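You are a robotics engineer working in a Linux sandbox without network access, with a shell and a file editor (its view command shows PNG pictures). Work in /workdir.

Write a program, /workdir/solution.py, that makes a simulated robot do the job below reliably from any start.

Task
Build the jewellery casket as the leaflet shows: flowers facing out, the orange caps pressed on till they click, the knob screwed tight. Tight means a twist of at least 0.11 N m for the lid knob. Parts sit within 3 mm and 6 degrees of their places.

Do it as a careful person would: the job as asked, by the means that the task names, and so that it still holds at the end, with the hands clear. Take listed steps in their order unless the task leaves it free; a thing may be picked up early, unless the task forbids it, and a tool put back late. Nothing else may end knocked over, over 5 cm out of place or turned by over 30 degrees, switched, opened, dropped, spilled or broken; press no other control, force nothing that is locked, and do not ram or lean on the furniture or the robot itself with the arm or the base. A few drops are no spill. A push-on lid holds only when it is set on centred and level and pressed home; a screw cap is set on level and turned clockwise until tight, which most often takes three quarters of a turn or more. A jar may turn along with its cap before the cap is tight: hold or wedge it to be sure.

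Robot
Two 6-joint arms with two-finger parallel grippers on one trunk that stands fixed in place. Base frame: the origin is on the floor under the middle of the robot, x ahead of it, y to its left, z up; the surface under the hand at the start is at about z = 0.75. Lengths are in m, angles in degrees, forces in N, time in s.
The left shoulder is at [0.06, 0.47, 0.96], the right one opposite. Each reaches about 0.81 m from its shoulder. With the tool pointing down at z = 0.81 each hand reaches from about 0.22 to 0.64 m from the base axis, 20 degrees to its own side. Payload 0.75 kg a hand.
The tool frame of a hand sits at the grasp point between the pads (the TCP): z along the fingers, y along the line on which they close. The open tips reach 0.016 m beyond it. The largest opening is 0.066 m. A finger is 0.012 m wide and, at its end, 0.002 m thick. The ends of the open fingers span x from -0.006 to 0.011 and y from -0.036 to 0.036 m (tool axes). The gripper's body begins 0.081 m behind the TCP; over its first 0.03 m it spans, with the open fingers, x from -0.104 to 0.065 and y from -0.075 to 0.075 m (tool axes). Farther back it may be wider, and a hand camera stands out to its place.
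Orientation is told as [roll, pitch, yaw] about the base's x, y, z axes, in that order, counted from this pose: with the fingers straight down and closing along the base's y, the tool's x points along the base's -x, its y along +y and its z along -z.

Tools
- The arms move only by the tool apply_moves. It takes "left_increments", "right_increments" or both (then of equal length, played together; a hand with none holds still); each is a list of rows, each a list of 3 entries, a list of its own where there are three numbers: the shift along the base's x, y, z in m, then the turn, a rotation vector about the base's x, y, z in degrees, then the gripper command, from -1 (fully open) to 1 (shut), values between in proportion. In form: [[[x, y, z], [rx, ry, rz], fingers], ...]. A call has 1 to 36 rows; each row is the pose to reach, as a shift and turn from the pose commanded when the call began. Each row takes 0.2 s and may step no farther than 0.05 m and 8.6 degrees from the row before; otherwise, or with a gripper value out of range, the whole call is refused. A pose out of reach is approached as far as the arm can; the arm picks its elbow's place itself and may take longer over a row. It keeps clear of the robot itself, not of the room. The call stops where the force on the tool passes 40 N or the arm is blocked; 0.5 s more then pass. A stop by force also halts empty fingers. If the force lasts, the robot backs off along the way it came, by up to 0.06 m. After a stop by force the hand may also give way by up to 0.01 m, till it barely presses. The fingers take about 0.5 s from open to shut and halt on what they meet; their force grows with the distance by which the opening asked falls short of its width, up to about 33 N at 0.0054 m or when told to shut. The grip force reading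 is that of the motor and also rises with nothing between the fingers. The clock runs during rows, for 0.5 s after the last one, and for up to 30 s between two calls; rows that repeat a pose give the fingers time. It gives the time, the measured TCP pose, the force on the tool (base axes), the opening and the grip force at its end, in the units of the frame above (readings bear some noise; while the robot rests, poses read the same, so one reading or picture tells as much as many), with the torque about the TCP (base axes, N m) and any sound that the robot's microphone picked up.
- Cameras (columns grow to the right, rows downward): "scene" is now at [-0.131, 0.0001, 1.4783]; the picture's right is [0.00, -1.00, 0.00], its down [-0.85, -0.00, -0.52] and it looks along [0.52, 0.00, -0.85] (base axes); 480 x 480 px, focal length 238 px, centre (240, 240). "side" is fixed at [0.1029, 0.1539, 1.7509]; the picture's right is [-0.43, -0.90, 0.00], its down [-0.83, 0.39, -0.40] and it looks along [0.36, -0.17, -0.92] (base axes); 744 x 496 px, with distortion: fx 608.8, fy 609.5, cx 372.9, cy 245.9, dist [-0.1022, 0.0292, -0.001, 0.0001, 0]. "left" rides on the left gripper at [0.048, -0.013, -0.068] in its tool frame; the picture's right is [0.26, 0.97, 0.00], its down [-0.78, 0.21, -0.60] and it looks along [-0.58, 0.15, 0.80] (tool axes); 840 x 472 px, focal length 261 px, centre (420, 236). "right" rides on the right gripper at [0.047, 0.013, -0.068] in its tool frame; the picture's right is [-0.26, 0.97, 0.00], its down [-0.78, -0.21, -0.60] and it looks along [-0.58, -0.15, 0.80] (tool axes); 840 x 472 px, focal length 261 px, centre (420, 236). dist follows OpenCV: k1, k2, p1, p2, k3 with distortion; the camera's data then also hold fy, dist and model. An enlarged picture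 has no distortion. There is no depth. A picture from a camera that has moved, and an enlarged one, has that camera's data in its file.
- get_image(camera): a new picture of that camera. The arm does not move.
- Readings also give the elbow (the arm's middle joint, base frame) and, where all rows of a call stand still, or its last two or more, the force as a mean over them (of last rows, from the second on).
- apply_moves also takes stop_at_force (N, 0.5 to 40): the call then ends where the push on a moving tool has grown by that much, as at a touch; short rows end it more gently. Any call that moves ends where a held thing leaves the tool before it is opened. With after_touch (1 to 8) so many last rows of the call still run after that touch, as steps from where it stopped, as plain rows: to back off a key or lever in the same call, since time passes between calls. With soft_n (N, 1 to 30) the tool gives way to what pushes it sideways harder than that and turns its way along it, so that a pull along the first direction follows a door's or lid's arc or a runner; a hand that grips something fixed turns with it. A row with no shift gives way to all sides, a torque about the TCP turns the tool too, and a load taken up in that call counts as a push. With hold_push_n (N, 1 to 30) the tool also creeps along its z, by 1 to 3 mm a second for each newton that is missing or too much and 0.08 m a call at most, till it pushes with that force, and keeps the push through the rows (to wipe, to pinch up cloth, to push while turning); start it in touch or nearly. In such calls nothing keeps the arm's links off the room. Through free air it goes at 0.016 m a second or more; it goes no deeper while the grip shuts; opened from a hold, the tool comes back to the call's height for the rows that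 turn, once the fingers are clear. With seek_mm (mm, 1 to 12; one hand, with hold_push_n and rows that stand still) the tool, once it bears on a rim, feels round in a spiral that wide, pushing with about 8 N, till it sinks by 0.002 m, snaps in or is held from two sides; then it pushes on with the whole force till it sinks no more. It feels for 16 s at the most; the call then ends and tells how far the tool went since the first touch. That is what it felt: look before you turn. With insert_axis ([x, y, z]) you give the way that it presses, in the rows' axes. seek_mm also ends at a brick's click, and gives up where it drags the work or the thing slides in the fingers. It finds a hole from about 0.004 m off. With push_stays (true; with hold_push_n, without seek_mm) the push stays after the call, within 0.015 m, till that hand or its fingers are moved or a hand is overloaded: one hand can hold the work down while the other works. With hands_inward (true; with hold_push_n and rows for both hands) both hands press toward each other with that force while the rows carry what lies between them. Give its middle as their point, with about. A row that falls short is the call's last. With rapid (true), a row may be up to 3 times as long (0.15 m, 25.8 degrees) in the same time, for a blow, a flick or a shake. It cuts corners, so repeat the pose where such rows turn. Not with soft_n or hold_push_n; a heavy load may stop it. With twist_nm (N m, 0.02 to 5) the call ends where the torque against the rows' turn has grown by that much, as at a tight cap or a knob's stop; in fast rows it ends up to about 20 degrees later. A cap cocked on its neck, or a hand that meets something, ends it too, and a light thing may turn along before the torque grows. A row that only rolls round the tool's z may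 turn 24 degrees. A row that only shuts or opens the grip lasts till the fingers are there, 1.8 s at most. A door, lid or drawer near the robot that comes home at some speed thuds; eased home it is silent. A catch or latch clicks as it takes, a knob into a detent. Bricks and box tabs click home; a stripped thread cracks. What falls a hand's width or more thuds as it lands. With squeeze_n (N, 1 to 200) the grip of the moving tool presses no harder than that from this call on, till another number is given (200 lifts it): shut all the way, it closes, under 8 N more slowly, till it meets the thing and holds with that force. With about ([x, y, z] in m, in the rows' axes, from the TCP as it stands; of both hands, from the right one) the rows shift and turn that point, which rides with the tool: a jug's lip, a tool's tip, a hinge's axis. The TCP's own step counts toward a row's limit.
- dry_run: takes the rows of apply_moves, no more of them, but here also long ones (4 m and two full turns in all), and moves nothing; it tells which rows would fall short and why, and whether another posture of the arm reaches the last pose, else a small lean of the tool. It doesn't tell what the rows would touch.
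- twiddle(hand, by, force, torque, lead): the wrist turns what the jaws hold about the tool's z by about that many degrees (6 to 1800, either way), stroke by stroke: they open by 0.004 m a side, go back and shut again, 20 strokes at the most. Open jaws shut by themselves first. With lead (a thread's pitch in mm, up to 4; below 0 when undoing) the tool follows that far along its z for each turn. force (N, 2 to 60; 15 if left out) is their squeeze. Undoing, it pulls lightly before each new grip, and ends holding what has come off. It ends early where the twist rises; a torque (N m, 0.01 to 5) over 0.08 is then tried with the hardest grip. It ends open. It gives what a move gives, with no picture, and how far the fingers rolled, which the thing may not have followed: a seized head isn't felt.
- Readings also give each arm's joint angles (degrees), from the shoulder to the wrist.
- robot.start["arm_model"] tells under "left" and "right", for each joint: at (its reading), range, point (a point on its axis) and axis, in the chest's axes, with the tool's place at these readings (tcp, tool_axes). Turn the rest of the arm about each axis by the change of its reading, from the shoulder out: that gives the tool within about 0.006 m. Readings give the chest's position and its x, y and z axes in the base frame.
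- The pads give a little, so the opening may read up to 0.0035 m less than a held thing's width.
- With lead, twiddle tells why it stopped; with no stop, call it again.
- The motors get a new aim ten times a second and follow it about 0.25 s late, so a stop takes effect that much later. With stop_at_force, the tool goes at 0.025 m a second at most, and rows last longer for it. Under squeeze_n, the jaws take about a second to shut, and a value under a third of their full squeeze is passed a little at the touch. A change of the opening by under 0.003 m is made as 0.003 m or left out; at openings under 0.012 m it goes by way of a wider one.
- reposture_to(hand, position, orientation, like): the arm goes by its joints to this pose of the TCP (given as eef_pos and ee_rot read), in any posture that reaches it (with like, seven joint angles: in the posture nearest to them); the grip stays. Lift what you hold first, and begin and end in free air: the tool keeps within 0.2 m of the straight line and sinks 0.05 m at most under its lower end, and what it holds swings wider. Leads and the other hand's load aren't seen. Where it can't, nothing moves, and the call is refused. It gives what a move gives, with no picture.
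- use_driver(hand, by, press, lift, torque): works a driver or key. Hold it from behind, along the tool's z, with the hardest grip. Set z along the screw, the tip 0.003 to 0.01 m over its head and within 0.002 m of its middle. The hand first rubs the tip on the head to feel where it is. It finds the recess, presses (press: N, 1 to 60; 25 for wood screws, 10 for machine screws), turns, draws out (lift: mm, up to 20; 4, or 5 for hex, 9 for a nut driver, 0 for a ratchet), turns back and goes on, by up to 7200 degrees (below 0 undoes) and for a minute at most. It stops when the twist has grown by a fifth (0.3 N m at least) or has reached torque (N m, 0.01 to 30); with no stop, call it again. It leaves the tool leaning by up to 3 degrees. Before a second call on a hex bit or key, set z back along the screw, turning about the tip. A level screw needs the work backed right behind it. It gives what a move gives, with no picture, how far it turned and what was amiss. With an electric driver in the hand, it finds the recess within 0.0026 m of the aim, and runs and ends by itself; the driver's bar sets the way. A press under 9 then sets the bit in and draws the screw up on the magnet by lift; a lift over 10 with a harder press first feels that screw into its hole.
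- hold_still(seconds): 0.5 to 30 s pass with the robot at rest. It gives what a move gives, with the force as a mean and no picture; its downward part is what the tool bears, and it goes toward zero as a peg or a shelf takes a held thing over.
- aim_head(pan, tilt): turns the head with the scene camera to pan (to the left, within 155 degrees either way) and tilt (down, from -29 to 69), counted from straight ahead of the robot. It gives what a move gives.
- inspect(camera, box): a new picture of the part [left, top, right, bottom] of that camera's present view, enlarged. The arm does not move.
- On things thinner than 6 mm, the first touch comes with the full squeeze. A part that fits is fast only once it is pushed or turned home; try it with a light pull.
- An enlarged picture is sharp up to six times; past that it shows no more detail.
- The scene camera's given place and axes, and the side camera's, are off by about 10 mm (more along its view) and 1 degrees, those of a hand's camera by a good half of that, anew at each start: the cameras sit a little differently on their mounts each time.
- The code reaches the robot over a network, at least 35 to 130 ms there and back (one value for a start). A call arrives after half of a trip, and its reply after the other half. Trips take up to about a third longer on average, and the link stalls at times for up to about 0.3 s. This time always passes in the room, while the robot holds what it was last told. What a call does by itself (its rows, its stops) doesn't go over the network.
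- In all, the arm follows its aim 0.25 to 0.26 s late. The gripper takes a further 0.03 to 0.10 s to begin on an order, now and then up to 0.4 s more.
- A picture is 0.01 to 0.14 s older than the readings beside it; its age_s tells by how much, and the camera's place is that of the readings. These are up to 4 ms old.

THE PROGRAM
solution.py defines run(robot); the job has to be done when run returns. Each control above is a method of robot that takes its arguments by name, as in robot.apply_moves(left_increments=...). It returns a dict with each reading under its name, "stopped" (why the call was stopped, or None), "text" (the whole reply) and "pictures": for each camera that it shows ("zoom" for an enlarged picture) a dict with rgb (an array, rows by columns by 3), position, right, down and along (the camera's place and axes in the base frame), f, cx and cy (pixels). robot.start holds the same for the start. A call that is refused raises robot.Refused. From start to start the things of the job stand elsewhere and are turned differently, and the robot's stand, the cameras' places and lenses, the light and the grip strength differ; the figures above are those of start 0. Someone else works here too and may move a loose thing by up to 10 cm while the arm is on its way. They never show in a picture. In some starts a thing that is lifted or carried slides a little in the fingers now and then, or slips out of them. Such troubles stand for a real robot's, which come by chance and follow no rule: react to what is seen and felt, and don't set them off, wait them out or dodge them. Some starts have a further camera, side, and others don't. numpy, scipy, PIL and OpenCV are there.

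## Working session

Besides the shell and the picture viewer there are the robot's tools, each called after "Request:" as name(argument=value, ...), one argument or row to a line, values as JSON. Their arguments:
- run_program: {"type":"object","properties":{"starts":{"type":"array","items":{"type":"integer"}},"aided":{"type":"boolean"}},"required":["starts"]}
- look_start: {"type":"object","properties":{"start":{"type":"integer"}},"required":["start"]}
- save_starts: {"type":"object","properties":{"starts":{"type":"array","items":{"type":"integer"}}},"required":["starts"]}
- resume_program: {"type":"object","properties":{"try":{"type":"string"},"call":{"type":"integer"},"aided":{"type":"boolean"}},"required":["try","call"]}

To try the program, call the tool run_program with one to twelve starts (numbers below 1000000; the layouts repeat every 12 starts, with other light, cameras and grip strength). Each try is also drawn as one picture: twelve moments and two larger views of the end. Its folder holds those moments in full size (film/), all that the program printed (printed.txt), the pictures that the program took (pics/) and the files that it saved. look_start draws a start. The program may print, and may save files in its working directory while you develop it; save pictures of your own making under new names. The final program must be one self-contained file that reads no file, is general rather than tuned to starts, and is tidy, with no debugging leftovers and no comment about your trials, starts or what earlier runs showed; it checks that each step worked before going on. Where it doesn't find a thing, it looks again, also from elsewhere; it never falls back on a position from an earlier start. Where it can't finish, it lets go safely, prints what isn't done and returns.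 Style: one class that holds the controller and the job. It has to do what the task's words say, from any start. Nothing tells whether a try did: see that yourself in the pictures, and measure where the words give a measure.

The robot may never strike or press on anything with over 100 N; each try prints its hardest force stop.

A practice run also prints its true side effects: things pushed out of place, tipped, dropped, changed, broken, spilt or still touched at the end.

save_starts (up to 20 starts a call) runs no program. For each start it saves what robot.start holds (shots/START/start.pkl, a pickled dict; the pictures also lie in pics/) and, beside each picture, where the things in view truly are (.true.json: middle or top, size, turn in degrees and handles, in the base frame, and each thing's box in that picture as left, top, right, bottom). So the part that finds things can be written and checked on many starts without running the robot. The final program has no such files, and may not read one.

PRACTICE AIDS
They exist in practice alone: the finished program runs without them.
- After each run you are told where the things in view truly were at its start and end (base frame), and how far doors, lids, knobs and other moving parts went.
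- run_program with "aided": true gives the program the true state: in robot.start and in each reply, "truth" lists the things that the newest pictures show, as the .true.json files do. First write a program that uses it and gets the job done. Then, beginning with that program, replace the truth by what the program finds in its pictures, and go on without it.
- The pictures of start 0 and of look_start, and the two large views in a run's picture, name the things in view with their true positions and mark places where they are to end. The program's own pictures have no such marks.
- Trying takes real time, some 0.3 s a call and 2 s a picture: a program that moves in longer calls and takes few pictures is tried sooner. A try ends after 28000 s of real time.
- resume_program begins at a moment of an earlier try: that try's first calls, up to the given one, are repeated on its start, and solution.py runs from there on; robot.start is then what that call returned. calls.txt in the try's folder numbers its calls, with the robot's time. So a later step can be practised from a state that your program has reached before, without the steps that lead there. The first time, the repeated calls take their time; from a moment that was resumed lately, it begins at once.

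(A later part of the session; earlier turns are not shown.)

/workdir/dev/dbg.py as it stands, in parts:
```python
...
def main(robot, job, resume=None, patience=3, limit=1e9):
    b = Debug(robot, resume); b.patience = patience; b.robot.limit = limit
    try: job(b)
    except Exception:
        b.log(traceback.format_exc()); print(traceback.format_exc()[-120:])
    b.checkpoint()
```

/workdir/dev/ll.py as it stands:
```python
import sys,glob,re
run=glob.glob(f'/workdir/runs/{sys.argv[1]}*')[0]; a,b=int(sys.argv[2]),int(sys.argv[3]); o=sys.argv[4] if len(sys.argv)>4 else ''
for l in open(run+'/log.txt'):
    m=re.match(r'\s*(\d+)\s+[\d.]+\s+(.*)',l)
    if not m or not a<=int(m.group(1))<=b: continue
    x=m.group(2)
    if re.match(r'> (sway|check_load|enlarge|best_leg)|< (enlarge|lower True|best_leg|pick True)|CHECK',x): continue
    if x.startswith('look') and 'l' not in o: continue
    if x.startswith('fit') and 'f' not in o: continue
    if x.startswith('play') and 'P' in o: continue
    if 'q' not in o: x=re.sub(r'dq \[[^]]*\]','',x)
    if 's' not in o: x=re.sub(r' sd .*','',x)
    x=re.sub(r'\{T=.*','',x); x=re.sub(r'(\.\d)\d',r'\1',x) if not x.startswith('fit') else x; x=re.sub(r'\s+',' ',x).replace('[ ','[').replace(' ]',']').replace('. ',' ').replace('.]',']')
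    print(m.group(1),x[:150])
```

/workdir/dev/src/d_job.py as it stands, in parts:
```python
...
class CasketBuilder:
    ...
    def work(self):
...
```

```bash
cd /workdir/dev; sed -n 801,1043p src/d_job.py
```

```text
        self.check_grip(arm)
        if arm.load is None:
            if arm.aim is not None and self.tool(arm)[2, 3] < 130:
                self.move(arm, lifted(self.tool(arm), 45))
            return
        self.raise_load(arm)
        spots, arm.leg.seat = np.array(self.spots(arm.load)), None
        k = self.easiest(arm, spots @ inv(arm.load.T), 5.0 * (spots[:, 2, 2] < 0.999), hand_balls(arm.leg.girth + 14, arm.mount[:3, 3]), -2)
        if k is None:
            raise Unfinished(f'there is no place to put the {arm.load.kind.name} down')
        self.set_down(arm, spots[k])

    # Fitting

    def slide_in(self, arm, seat):
        """Slides the held plate into its seat, one lower corner ahead of the other."""
        kind, drop = arm.load.kind, arm.leg.drop
        end = np.sign(inv(arm.load.T)[1, 0])
        first, second = Y * end * kind.half, -Y * end * kind.half

        def at(*place):
            return slanted(kind, end, *place)

        def sink(height, stride):
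            self.lower(arm, self.target(kind, seat) @ at(height), stage(np.eye(4), ways=(X, Y)), stride)
            if self.place(arm.load)[2, 3] > max(height + 1, FLOOR + 16):
                raise Setback(f'the {kind.name} is stuck')

        inward, within, ways = (1.5, (0.3, 0.7), (X,)) if kind.painted else (2.2, 0.8, (Y,))
        self.visit(arm, self.target(kind, seat) @ at(RIM + 22, SLANT, inward) @ inv(arm.load.T))
        self.check_load(arm)
        self.enter(arm, seat, at(RIM, SLANT, inward), within, stage(at(RIM - 4, SLANT, inward), first, ways),
                   *[stage(at(RIM - depth, slant, -1.5), second, ways, first if kind.painted else None)
                     for depth, slant in ((4, 6.5), (4.5, 5), (5, 3.5), (6, 2))])
        if kind.name == 'long divider':
            sink(RAIL + 12, 7)
            first, second = first * 0.87, second * 0.87
            self.enter(arm, seat, at(RAIL, 2.5), (0.3, 1), stage(at(RAIL - 2.5, 2.5), first), stage(at(FLOOR + 1), second, pivot=first))
        elif kind.name == 'short divider':
            self.line_up(arm, self.target(kind, seat) @ at(SHELF), [np.zeros(3)], 2, 0.4)
            sink(SHELF - 4, 2)
            sink(CROSS + 10, 5)
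            self.enter(arm, seat, at(CROSS), (0.35, 0.35), stage(at(CROSS - 5), ways=(X, Y)))
        sink(FLOOR + drop + 7, 6)
        self.lower(arm, self.target(kind, seat) @ at(FLOOR + drop), stage(np.eye(4)), 3, 1)

    def press(self, arm, point, forces):
        """Presses the point of the tool straight down with one force after the other until a snap is heard, and eases off."""
        start, last = self.tool(arm), 0
        for force in (*forces, -4):
            if force > 0 and 'snap' in self.heard:
                continue
            q = self.angles(arm, lifted(start, min(carry(self.tool(arm), point)[2] - carry(start, point)[2], 0)))
            give = levers(chain(q), carry(chain(q)[6], point)) @ -Z / STIFFNESS
            stopped = self.play(arm, [q] * 4, push=np.outer(np.interp(range(4), (-1, 2), (last, force)), give), free=False)['stopped']
            last = force
            if stopped:
                break

    def tamp(self, arm, thing):
        """Presses on the middle of a thing's top with the tips of the shut fingers."""
        kind, top = thing.kind, carry(self.place(thing), Z * thing.kind.height)
        ways = list(product(range(0, 360, 15), range(-45, 46, 5)))
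        tips = np.array([(3.2 - 4.9 * np.sign(lean), 0, 16.5) for _, lean in ways])
        tools = np.array([pinch(top, 0, *way) @ pose((3.2, 0, 16.5) - tip) for way, tip in zip(ways, tips)])
        k = self.easiest(arm, tools, np.array([(lean / 30) ** 2 for _, lean in ways]), hand_balls(SHUT, arm.mount[:3, 3]), 1.5, thing)
        if k is not None:
            self.visit(arm, lifted(tools[k], 25), SHUT)
            self.look(arm, thing, close=True)
            self.settle(arm, lifted(tools[k], 3), speed=6)
            self.move(arm, lifted(tools[k], -1), speed=2, free=False)
            self.press(arm, tips[k], range(8, 35, 4) if kind.name == 'cap' else (3, 6))
            self.move(arm, lifted(tools[k], 45), speed=8, opening=OPEN / 2)

    def set_on(self, arm, seat):
        """Sets the held cap or knob on its pin."""
        thing, kind = arm.load, arm.load.kind
        self.visit(arm, lifted(self.target(kind, seat), kind.pin + 18) @ inv(thing.T))
        self.check_load(arm)
        for attempt in range(7):
            self.steer(arm, lifted(self.target(kind, seat), kind.pin + 6), speed=5)
            self.check_load(arm)
            T = self.target(kind, seat) @ pose(turn=Z * 135 * attempt) @ pose(X * 0.9 * (attempt > 1)) @ pose(turn=-Z * 135 * attempt)
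            self.line_up(arm, lifted(T, kind.pin), [np.zeros(3)], 1.5, 0.7)
            for height in (kind.pin - 0.5, kind.pin - 2.5, 3):
                self.steer(arm, lifted(T, height), speed=2.5, free=False)
            for force in (0.4, 0.7, 0):
                self.check_grip(arm)
                miss = self.place(thing)[:3, 3] - T[:3, 3]
                if np.hypot(*miss[:2]) < 3 and miss[2] < 5.8:
                    return
                if force:
                    self.sway(arm, lifted(T, 3.5), stage(T, ways=(X, Y)), force)
        raise Setback(f'the {kind.name} does not go on')

    def press_on(self, arm, seat):
        """Sets the held cap on its peg and presses until it clicks."""
        self.set_on(arm, seat)
        self.press(arm, arm.load.T[:3, 3], range(8, 35, 4))

    def lay_in(self, arm, seat):
        """Lays the held lid between the panels."""
        kind = arm.load.kind
        self.visit(arm, lifted(self.target(kind, seat), 45) @ inv(arm.load.T))
        self.check_load(arm)
        corners = [(x, y, 0) for x in (-40, 40) for y in (-65, 65)]
        self.enter(arm, seat, pose(Z * (RIM - SHELF)), 0.6, *[stage(pose(Z * 2), point, (X, Y)) for point in [np.zeros(3)] + corners])
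        self.lower(arm, self.target(kind, seat), stage(np.eye(4)), patience=0)

    def sweeps(self, arm, knob, grip):
        """How far the arm can turn the knob clockwise, for each start round its axis from the grip on."""
        tools = self.place(knob) @ np.array([pose(turn=-Z * angle) @ grip for angle in range(0, 360, 15)])
        balls, solids = hand_balls(knob.kind.width + 22, arm.mount[:3, 3]), self.scenery(knob) + SURROUNDINGS
        able = [cost < 7 and clearance(carry_balls(T, balls), solids) > 2 for T, cost in zip(tools, self.strain(arm, tools))]
        return [15 * max(np.argmin([*np.roll(able, -k)[:17], False]) - 1, 0) for k in range(len(tools))]

    def turn(self, arm, T, grip, start, end, **options):
        """Turns the hand clockwise about the z of T from one angle to another. Gives the angle reached and the twist against it."""
        tools = np.array([T @ pose(turn=-Z * angle) @ grip for angle in np.linspace(start, end, int(abs(end - start) / 8.01) + 2)])
        reply = self.play(arm, self.angles(arm, tools[[*range(1, len(tools)), -1]]), free=False, **options)
        tool = self.tool(arm)
        if reply['stopped']:
            return end - twist(tool @ inv(tools[-1]))[5], 0.11
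        return end, reply[arm.name + '_moment'] @ tool[:3, 2] / tool[2, 2]

    def tighten(self, knob):
        """Turns the knob stroke by stroke, in small steps once it resists, until it bears a twist well over that asked for.

        Should the fingers slip short of that twist, a lower one that lasts will do.
        """
        kind, wide, twists = knob.kind, knob.kind.width + 22, [0] * 6
        ways = [(sweep - 1.25 * abs(lean), arm, pinch(Z * kind.height / 2, 3, -15 * k, lean), sweep) for arm in self.arms
                for lean in range(-40, 41, 5) for k, sweep in enumerate(self.sweeps(arm, knob, pinch(Z * kind.height / 2, 3, 0, lean)))]
        _, arm, grip, sweep = max(ways, key=lambda way: way[0])
        self.visit(arm, lifted(self.place(knob) @ grip, 30), wide)
        for _ in range(2200 // max(sweep, 45)):
            view = self.look(arm, knob, close=True)
            if not self.measure(view, knob, spread(1, 0.3), spread(4, 0.3)):
                self.lose(knob)
            knob.T = pose(knob.T[:3, 3] - knob.seat[:3, 3]) @ knob.seat
            T, angle, tight = self.place(knob), 0, False
            self.settle(arm, T @ grip, 1.6, speed=6)
            self.grip(arm, SHUT)
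            while angle < sweep and not tight and self.holds(arm, kind.width):
                step, options = (2.5, {}) if max(twists[-4:]) > 0.1 else (48, {'twist_nm': 0.1})
                angle, felt = self.turn(arm, lifted(T, -2.5), grip, angle, min(angle + step, sweep), **options)
                twists.append(felt)
                tight = felt > TIGHT or min(twists[-6:]) > 0.16
            self.grip(arm, wide)
            if tight:
                self.move(arm, lifted(self.tool(arm), 45), speed=10)
                return arm
            self.turn(arm, T, grip, angle, 0)
        raise Unfinished('the knob does not get tight')

    def misfit(self, view, thing):
        """How far a thing is seen to be from its seat, as a twist, or None if it is not seen there."""
        thing.T = thing.seat.copy()
        if not self.measure(view, thing, spread((0.7, 1, 2), (1, 1.5, 0.4)), spread((2, 2, 8), (4, 4, 2))):
            return None
        miss = twist(inv(thing.seat) @ thing.T)
        thing.T = lifted(thing.T, max(-miss[2], 0))
        return np.abs(twist(inv(thing.seat) @ thing.T))

    def secure(self, thing):
        """Sees that a thing that was let go in its seat is home, and turns or presses it home where that is needed."""
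        kind = thing.kind
        arm = self.tighten(thing) if kind.name == 'knob' else thing.arm
        for attempt in range(4):
            miss = self.misfit(self.look(arm, thing, close=True), thing)
            centred = miss is not None and miss[:2].max() < 2.5
            thing.sure = centred and miss[2] < 3 and miss[3:].max() < 4.5 and (kind.name != 'cap' or 'snap' in self.heard)
            if thing.sure or attempt == 3:
                break
            if attempt and centred and kind.name not in ('lid', 'knob'):
                self.tamp(arm, thing)
            else:
                self.watch(arm, carry(self.place(thing), Z * kind.height), 80 + 25 * attempt)
        if thing.sure:
            return
        if kind.name == 'knob':
            raise Unfinished('the knob is tight, but it or the lid is not seen to be in its place')
        if miss is None:
            self.lose(thing)
        thing.T, thing.seat = self.place(thing), None
        raise Setback(f'the {kind.name} is not home')

    # The job

    def fit_part(self, kind):
        """Brings a part of a kind to that free seat which is hardest to get to."""
        if not self.loose(kind):
            self.search(kind)
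        legs = [(self.best_leg(kind, seat), seat) for seat in self.free_seats(kind)]
        leg, seat = max(legs, key=lambda pair: pair[0].cost if pair[0] else -1)
        for _ in range(12):
            if leg is None:
                break
            if self.pick(leg):
                if leg.seat is None:
                    self.set_down(leg.arm, leg.to)
                else:
                    self.heard = ''
                    {'cap': self.press_on, 'lid': self.lay_in, 'knob': self.set_on}.get(kind.name, self.slide_in)(leg.arm, leg.seat)
                    return self.release(leg.arm, leg.seat)
            leg = self.best_leg(kind, seat)
        self.decoys += [thing.T[:3, 3] for thing in self.loose(kind) if not thing.sure]
        raise Setback(f'a {kind.name} cannot be taken to its seat')

    def open_steps(self):
        """The kinds of parts that are not yet all home, in the leaflet's order."""
        return [kind for kind in KINDS.values() if sum(t.kind is kind and t.seat is not None and t.sure for t in self.things) < len(kind.seats)]

    def build(self):
        """Takes the leaflet's steps in their order; after a setback it clears the hands, looks round and goes on."""
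        for _ in range(14):
            try:
                for arm in self.arms:
                    self.withdraw(arm)
                self.survey()
                while self.open_steps():
                    fresh = next((thing for thing in self.things if thing.seat is not None and not thing.sure), None)
                    if fresh:
                        self.secure(fresh)
                    else:
                        self.fit_part(self.open_steps()[0])
                return
            except (Setback, self.robot.Refused) as setback:
                trouble = str(setback)
        raise Unfinished(trouble)

    def work(self):
        try:
            self.build()
        except Unfinished as trouble:
            print(f'Stopped because {trouble}. Not done:', ', '.join(kind.name for kind in self.open_steps()))
        for step, arm in product((self.withdraw, self.park), self.arms):
            with suppress(Setback, Unfinished, self.robot.Refused):
                step(arm)


def run(robot):
    CasketBuilder(robot).work()
```

```bash
cd /workdir/dev; python3 sl.py 022 0.5; for r in ../runs/022*; do echo $r; grep -c "head True" $r/log.txt; grep -c "head False" $r/log.txt; done
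```

```text
== 022_start27
survey@0 watch@5 watch@9 
[14 26s] long panel: pick@14l slide_in@25 enter@31 secure@61 
[63 99s] long panel: pick@63l slide_in@73 enter@78 secure@107 
[109 157s] short panel: pick@109l slide_in@121 enter@126 secure@154 
[156 222s] short panel: pick@156l slide_in@168 (fit 173_2 0.00) (fit 173_3 0.00) (fit 173_4 0.00) enter@173 (fit 178_2 0.00) (fit 178_3 0.00) (fit 178_4 0.00) ~~~~ (fit 198_2 0.00) (fit 198_3 0.00) (fit 198_4 0.00) ~~ secure@213 
!! if name == 'fit_part' and self.robot.clock > self.robot.limit: raise RuntimeError('time limit') 
!! RuntimeError: time limit
== 022_start28
survey@0 watch@5 watch@9 
[14 27s] long panel: pick@14l slide_in@25 enter@31 ~ secure@62 
[64 100s] long panel: pick@64l slide_in@74 enter@79 ~ secure@107 
[109 157s] short panel: pick@109r set_down@120 STUCK@128 pick@131l slide_in@142 enter@147 (fit 152_4 0.00) secure@177 
!! if name == 'fit_part' and self.robot.clock > self.robot.limit: raise RuntimeError('time limit') 
!! RuntimeError: time limit
== 022_start33
survey@0 watch@5 watch@10 
[17 37s] long panel: pick@17l set_down@29 STUCK@39 pick@42l slide_in@52 (fit 57_4 0.32) enter@57 ~ secure@88 
[90 142s] long panel: pick@90l slide_in@100 enter@105 ~~~~~~~ secure@142 
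[144 216s] short panel: pick@144r set_down@155 STUCK@165 pick@168r slide_in@178 (fit 183_2 0.00) (fit 183_3 0.00) (fit 183_4 0.00) enter@183 (fit 188_2 0.00) (fit 188_3 0.00) (fit 188_4 0.00) (fit 206_2 0.00) (fit 206_3 0.00) (fit 206_4 0.00) ~ secure@220 
!! if name == 'fit_part' and self.robot.clock > self.robot.limit: raise RuntimeError('time limit') 
!! RuntimeError: time limit
== 022_start35
survey@0 watch@5 watch@10 
[17 37s] long panel: pick@17l set_down@29 STUCK@38 pick@41r slide_in@52 (fit 57_4 0.39) enter@57 ~~~ STUCK@90 secure@92 
[94 156s] long panel: pick@94l slide_in@105 enter@110 secure@142 
[144 224s] short panel: pick@144r set_down@155 STUCK@164 pick@167l slide_in@178 (fit 183_2 0.00) (fit 183_3 0.00) (fit 183_4 0.00) enter@183 (fit 188_2 0.00) (fit 188_3 0.00) (fit 188_4 0.00) ~ (fit 204_2 0.00) (fit 204_3 0.00) (fit 204_4 0.00) secure@215 
!! if name == 'fit_part' and self.robot.clock > self.robot.limit: raise RuntimeError('time limit') 
!! RuntimeError: time limit
../runs/022_start27
12
0
../runs/022_start28
10
0
../runs/022_start33
11
0
../runs/022_start35
11
0
```

```bash
cd /workdir/dev; cat t35.py; python3 t35.py 022_start33 | head -40
```

```text
"""truth vs belief for held things (slides) and for resting loose things (moves)"""
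from off import *
NAMES={'long panel':'long painted panel','short panel':'short painted panel','cap':'corner cap','knob':'lid knob','lid':'painted lid'}
for run in sorted(glob.glob(f'/workdir/runs/{sys.argv[1]}*')):
    r=run[14:]; out=[]; seen=set(); last=None
    for n in pics(r):
        b,d=load(r,n)
        if not d['truth'] or d['region'] is not None and d['camera']!='scene': continue
        fr=[t for t in d['truth'] if t['name']=='grey project board']
        site=inv(pose(b.belief[:3],b.belief[3]*Z))
        if n<14: off=np.zeros(3); continue
        F=[t for t in d['truth'] if t['name']=='casket frame']
        if F: off=carry(site,np.array(F[0]['centre'])*1e3)-[*b.belief[4:6],34.5]
        for th in b.things:
            name=NAMES.get(th.kind.name,th.kind.name); C=[t for t in d['truth'] if t['name']==name]
            if not C: continue
            h={'cap':18,'knob':22,'lid':24}.get(th.kind.name,th.kind.height); T=b.place(th); m=carry(T,Z*h/2)
            e=[carry(site,np.array(t['centre'])*1e3)-off-m for t in C]; k=np.argmin(np.linalg.norm(e,axis=1)); e=e[k]
            held=any(a.load is th for a in b.arms)
            if held:
                tilt=np.degrees(np.arccos(min(T[2,2],1)))
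                if np.linalg.norm(e)>4.5 or abs(tilt-C[k]['tilt'])>3.5: out.append(f"{n}:H {th.kind.name} {e.round()} tilt {tilt:.0f}/{C[k]['tilt']}")
            elif d['camera']=='scene' or len(C)>=sum(t.kind is th.kind for t in b.things):
                key=(th.kind.name,tuple((m/20).round()))
                if np.linalg.norm(e)>9 and key not in seen and d['camera']!='scene': seen.add(key); out.append(f"{n}:R {th.kind.name} {e.round()}")
    print(r,'; '.join(out).replace('. ',' ').replace('.]',']').replace('  ',' '))
022_start33 
```

```bash
cd /workdir/dev; python3 ll.py 022_start33 50 62 fP; echo; python3 ll.py 022_start33 176 210 fP; python3 t35.py 022
```

```text
51 > raise_load left
52 > slide_in left T[50 -0 10 -0 0 180]
53 > see_load left True
55 fit1 share 0.82 n 205 d [1.36 -0.45 -0.36 -0 -0.29 0.1]
55 fit2 share 0.82 n 156 d [0.03 -0.06 -0.01 0.04 -0.01 -0.05]
57 fit1 share 0.84 n 920 d [0.6 0 -0.66 0.05 -0.09 0.05]
57 head True
57 fit2 share 0.55 n 84 d [-0.11 1.2 -0.08 -0.03 0.17 0.07]
57 fit3 share 0.57 n 88 d [-0.1 1.25 -0.01 0.01 0.12 0.13]
57 fit4 share 0.32 n 52 d [0.07 -41.38 -25.15 -3.34 0.01 0.07]
57 fit5 share 0.83 n 182 d [-0.07 0.79 0.23 0.3 0.02 0.12]
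57 < see_load True
57 > enter left T[50 -0 10 -0 0 180] T[0 1.3 55.2 3.4 0 0] [0.3,0.7] 
58 > see_load left True
60 fit1 share 0.76 n 201 d [-0.13 0.1 -0.17 -0.12 -0 0.04]
60 fit2 share 0.74 n 151 d [0 0.11 0.03 0 -0.03 0.03]
62 fit1 share 0.82 n 888 d [-0.07 -0.03 0.02 0.03 0.02 0.02]
62 head True
62 fit2 share 0.80 n 120 d [-0.04 -0.12 -0.1 -0.3 0.02 -0.07]
62 fit3 share 0.79 n 173 d [-0.01 0.14 -0.02 0.21 -0.05 0.11]
62 < see_load True
62 > line_up left T[50.0 -1.3 65.2 0 5.4 179.9] [[-0 -70.4 -0],[0 70.4 0],[0 70.4 0],[0 70.4 0],[0 70.4 0]] 2 [0.3,0.7]

177 > raise_load right
178 > slide_in right T[-0 -75 10 -0 0 90]
179 > see_load right True
181 fit1 share 0.81 n 623 d [4.29 -0.87 2.7 0.11 -0.71 -0.35]
181 fit2 share 0.74 n 149 d [-0.03 -0.02 -0.03 -0.01 -0.07 -0.04]
183 fit1 share 0.82 n 807 d [-0.68 -0.05 0.46 -0.07 0.09 0.07]
183 head True
183 fit2 share 0.00 n 0 d [0 -0 0 -0 0 -0]
183 fit3 share 0.00 n 0 d [0 -0 0 -0 0 -0]
183 fit4 share 0.00 n 0 d [0 -0 0 -0 0 -0]
183 fit5 share 0.78 n 170 d [0.19 -0.61 0.08 0.09 -0.19 0.19]
183 < see_load True
183 > enter right T[-0 -75 10 -0 0 90] T[0 -1.3 55.2 -5.3 0 0] [0.3,0.7] 
184 > see_load right True
186 fit1 share 0.85 n 650 d [0.17 -0.15 -0.07 0.03 -0.07 0.03]
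186 fit2 share 0.76 n 186 d [-0.05 -0.07 0.02 0 -0.02 -0.01]
188 fit1 share 0.79 n 756 d [-0.34 0.05 0.44 0.03 0.02 -0]
188 head True
188 fit2 share 0.00 n 0 d [-0 0 0 -0 -0 -0]
188 fit3 share 0.00 n 0 d [-0 0 0 -0 -0 -0]
188 fit4 share 0.00 n 0 d [-0 0 0 -0 -0 -0]
188 fit5 share 0.70 n 152 d [0.15 -0.03 -0.02 0.07 -0.18 0.21]
188 fit6 share 0.69 n 150 d [0.12 -0.24 -0.17 -0.59 -0.15 0.17]
188 fit7 share 0.71 n 153 d [0.12 -0.22 -0.15 -0.57 -0.16 0.16]
188 < see_load True
188 > line_up right T[1.1 -74.7 65.2 -4.2 -4.2 89.9] [[0 45.4 0],[-0 -45.4 -0],[-0 -45.4 -0],[-0 -45.4 -0],[-0 -45.4 -0]] 2 [0.3,0.7]
193 > lower right T[1.1 -74.7 61.2 -4.2 -4.2 89.9] 
197 > lower right T[-1.7 -74.8 60.2 -3.2 -3.2 90.0] 
198 > lower right T[-1.7 -74.8 59 -2.4 -2.4 90.0] 
199 > lower right T[-1.6 -74.8 57.7 -1.7 -1.7 90.0] 
200 > lower right T[-1.6 -74.8 56 -0.9 -0.9 90.0] 
202 > see_load right True
204 fit1 share 0.79 n 650 d [-0.68 -0.19 -0.38 -0.01 0.03 -0.09]
204 fit2 share 0.77 n 244 d [-0.19 -0.08 0.09 0.01 -0.03 -0.17]
206 fit1 share 0.80 n 761 d [0.47 -0.13 -0.58 0.02 -0.18 0]
206 head True
206 fit2 share 0.00 n 0 d [0 -0 0 -0 -0 -0]
206 fit3 share 0.00 n 0 d [0 -0 0 -0 -0 -0]
206 fit4 share 0.00 n 0 d [0 -0 0 -0 -0 -0]
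206 fit5 share 0.55 n 110 d [0.14 -0.18 0.04 -0.3 -0.18 0.15]
206 fit6 share 0.55 n 111 d [0.14 -0.19 0.06 -0.32 -0.18 0.15]
206 fit7 share 0.55 n 111 d [0.14 -0.19 0.07 -0.31 -0.18 0.15]
206 < see_load True
206 > lower right T[-0.4 -74.8 17 -0 0 89.9] 
022_start27 
022_start28 123:H short panel [ 0 -1 -8] tilt 0/1; 124:H short panel [-0 -0 -6] tilt 0/1; 125:H short panel [-0 -0 -6] tilt 0/1
022_start33 
022_start35 
```

```bash
cd /workdir/dev; python3 - <<'E'
import cv2,numpy as np
R='/workdir/runs/022_start33/fits/'
ims=[cv2.imread(R+n+'.jpg') for n in ['57_3','57_4','62_2','183_1']]
ims=[cv2.resize(i,(480,480)) for i in ims]
cv2.imwrite('/tmp/s.png',np.vstack([np.hstack(ims[:2]),np.hstack(ims[2:])]))
E
```

```text
(no output)
```

View /tmp/s.png

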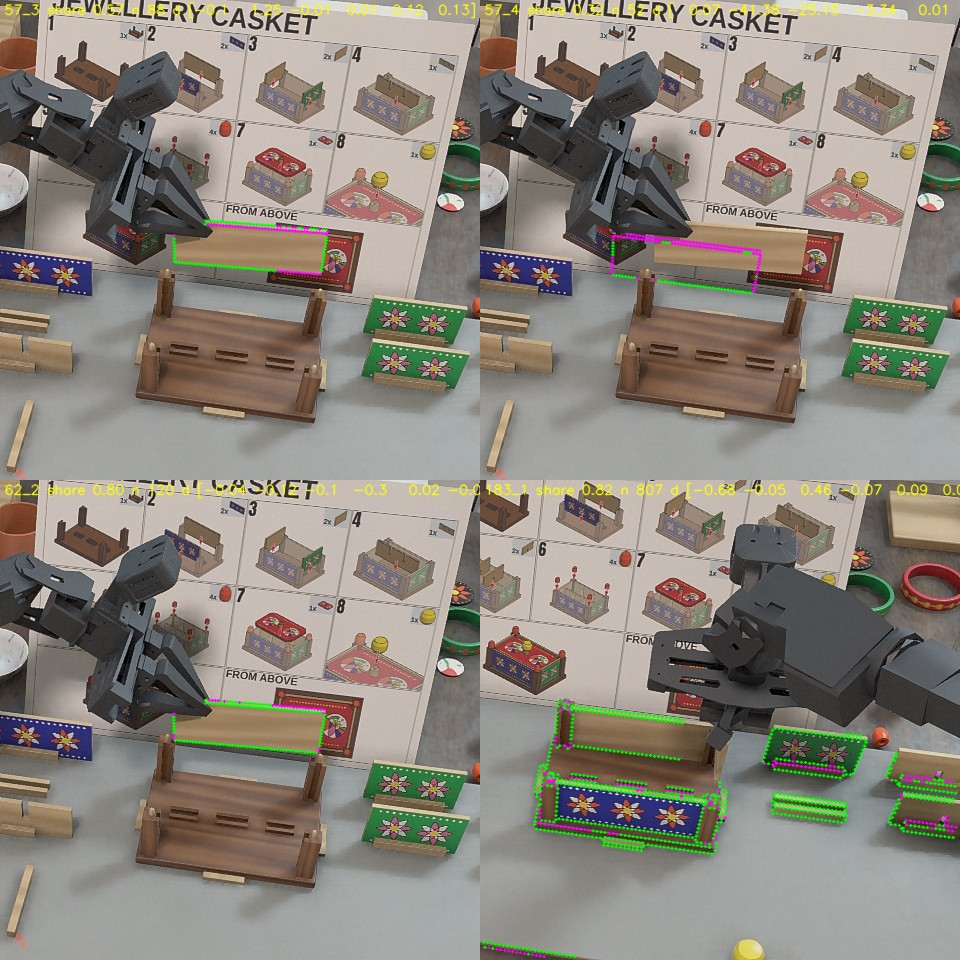

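```bash
cd /workdir; cat > solution.py <<'E'
import sys; sys.path.insert(0,'/workdir/dev')
from dbg import *
def run(robot): main(robot, lambda b: b.work(), patience=5)
E
cp -r dev/src dev/src_ctx7; free -g; nproc; df -h /workdir | tail -1
```

```text
               total        used        free      shared  buff/cache   available
Mem:               3           0           2           0           0           3
Swap:              0           0           0
2
/dev/vda        252G  7.9G   74G  10% /
```

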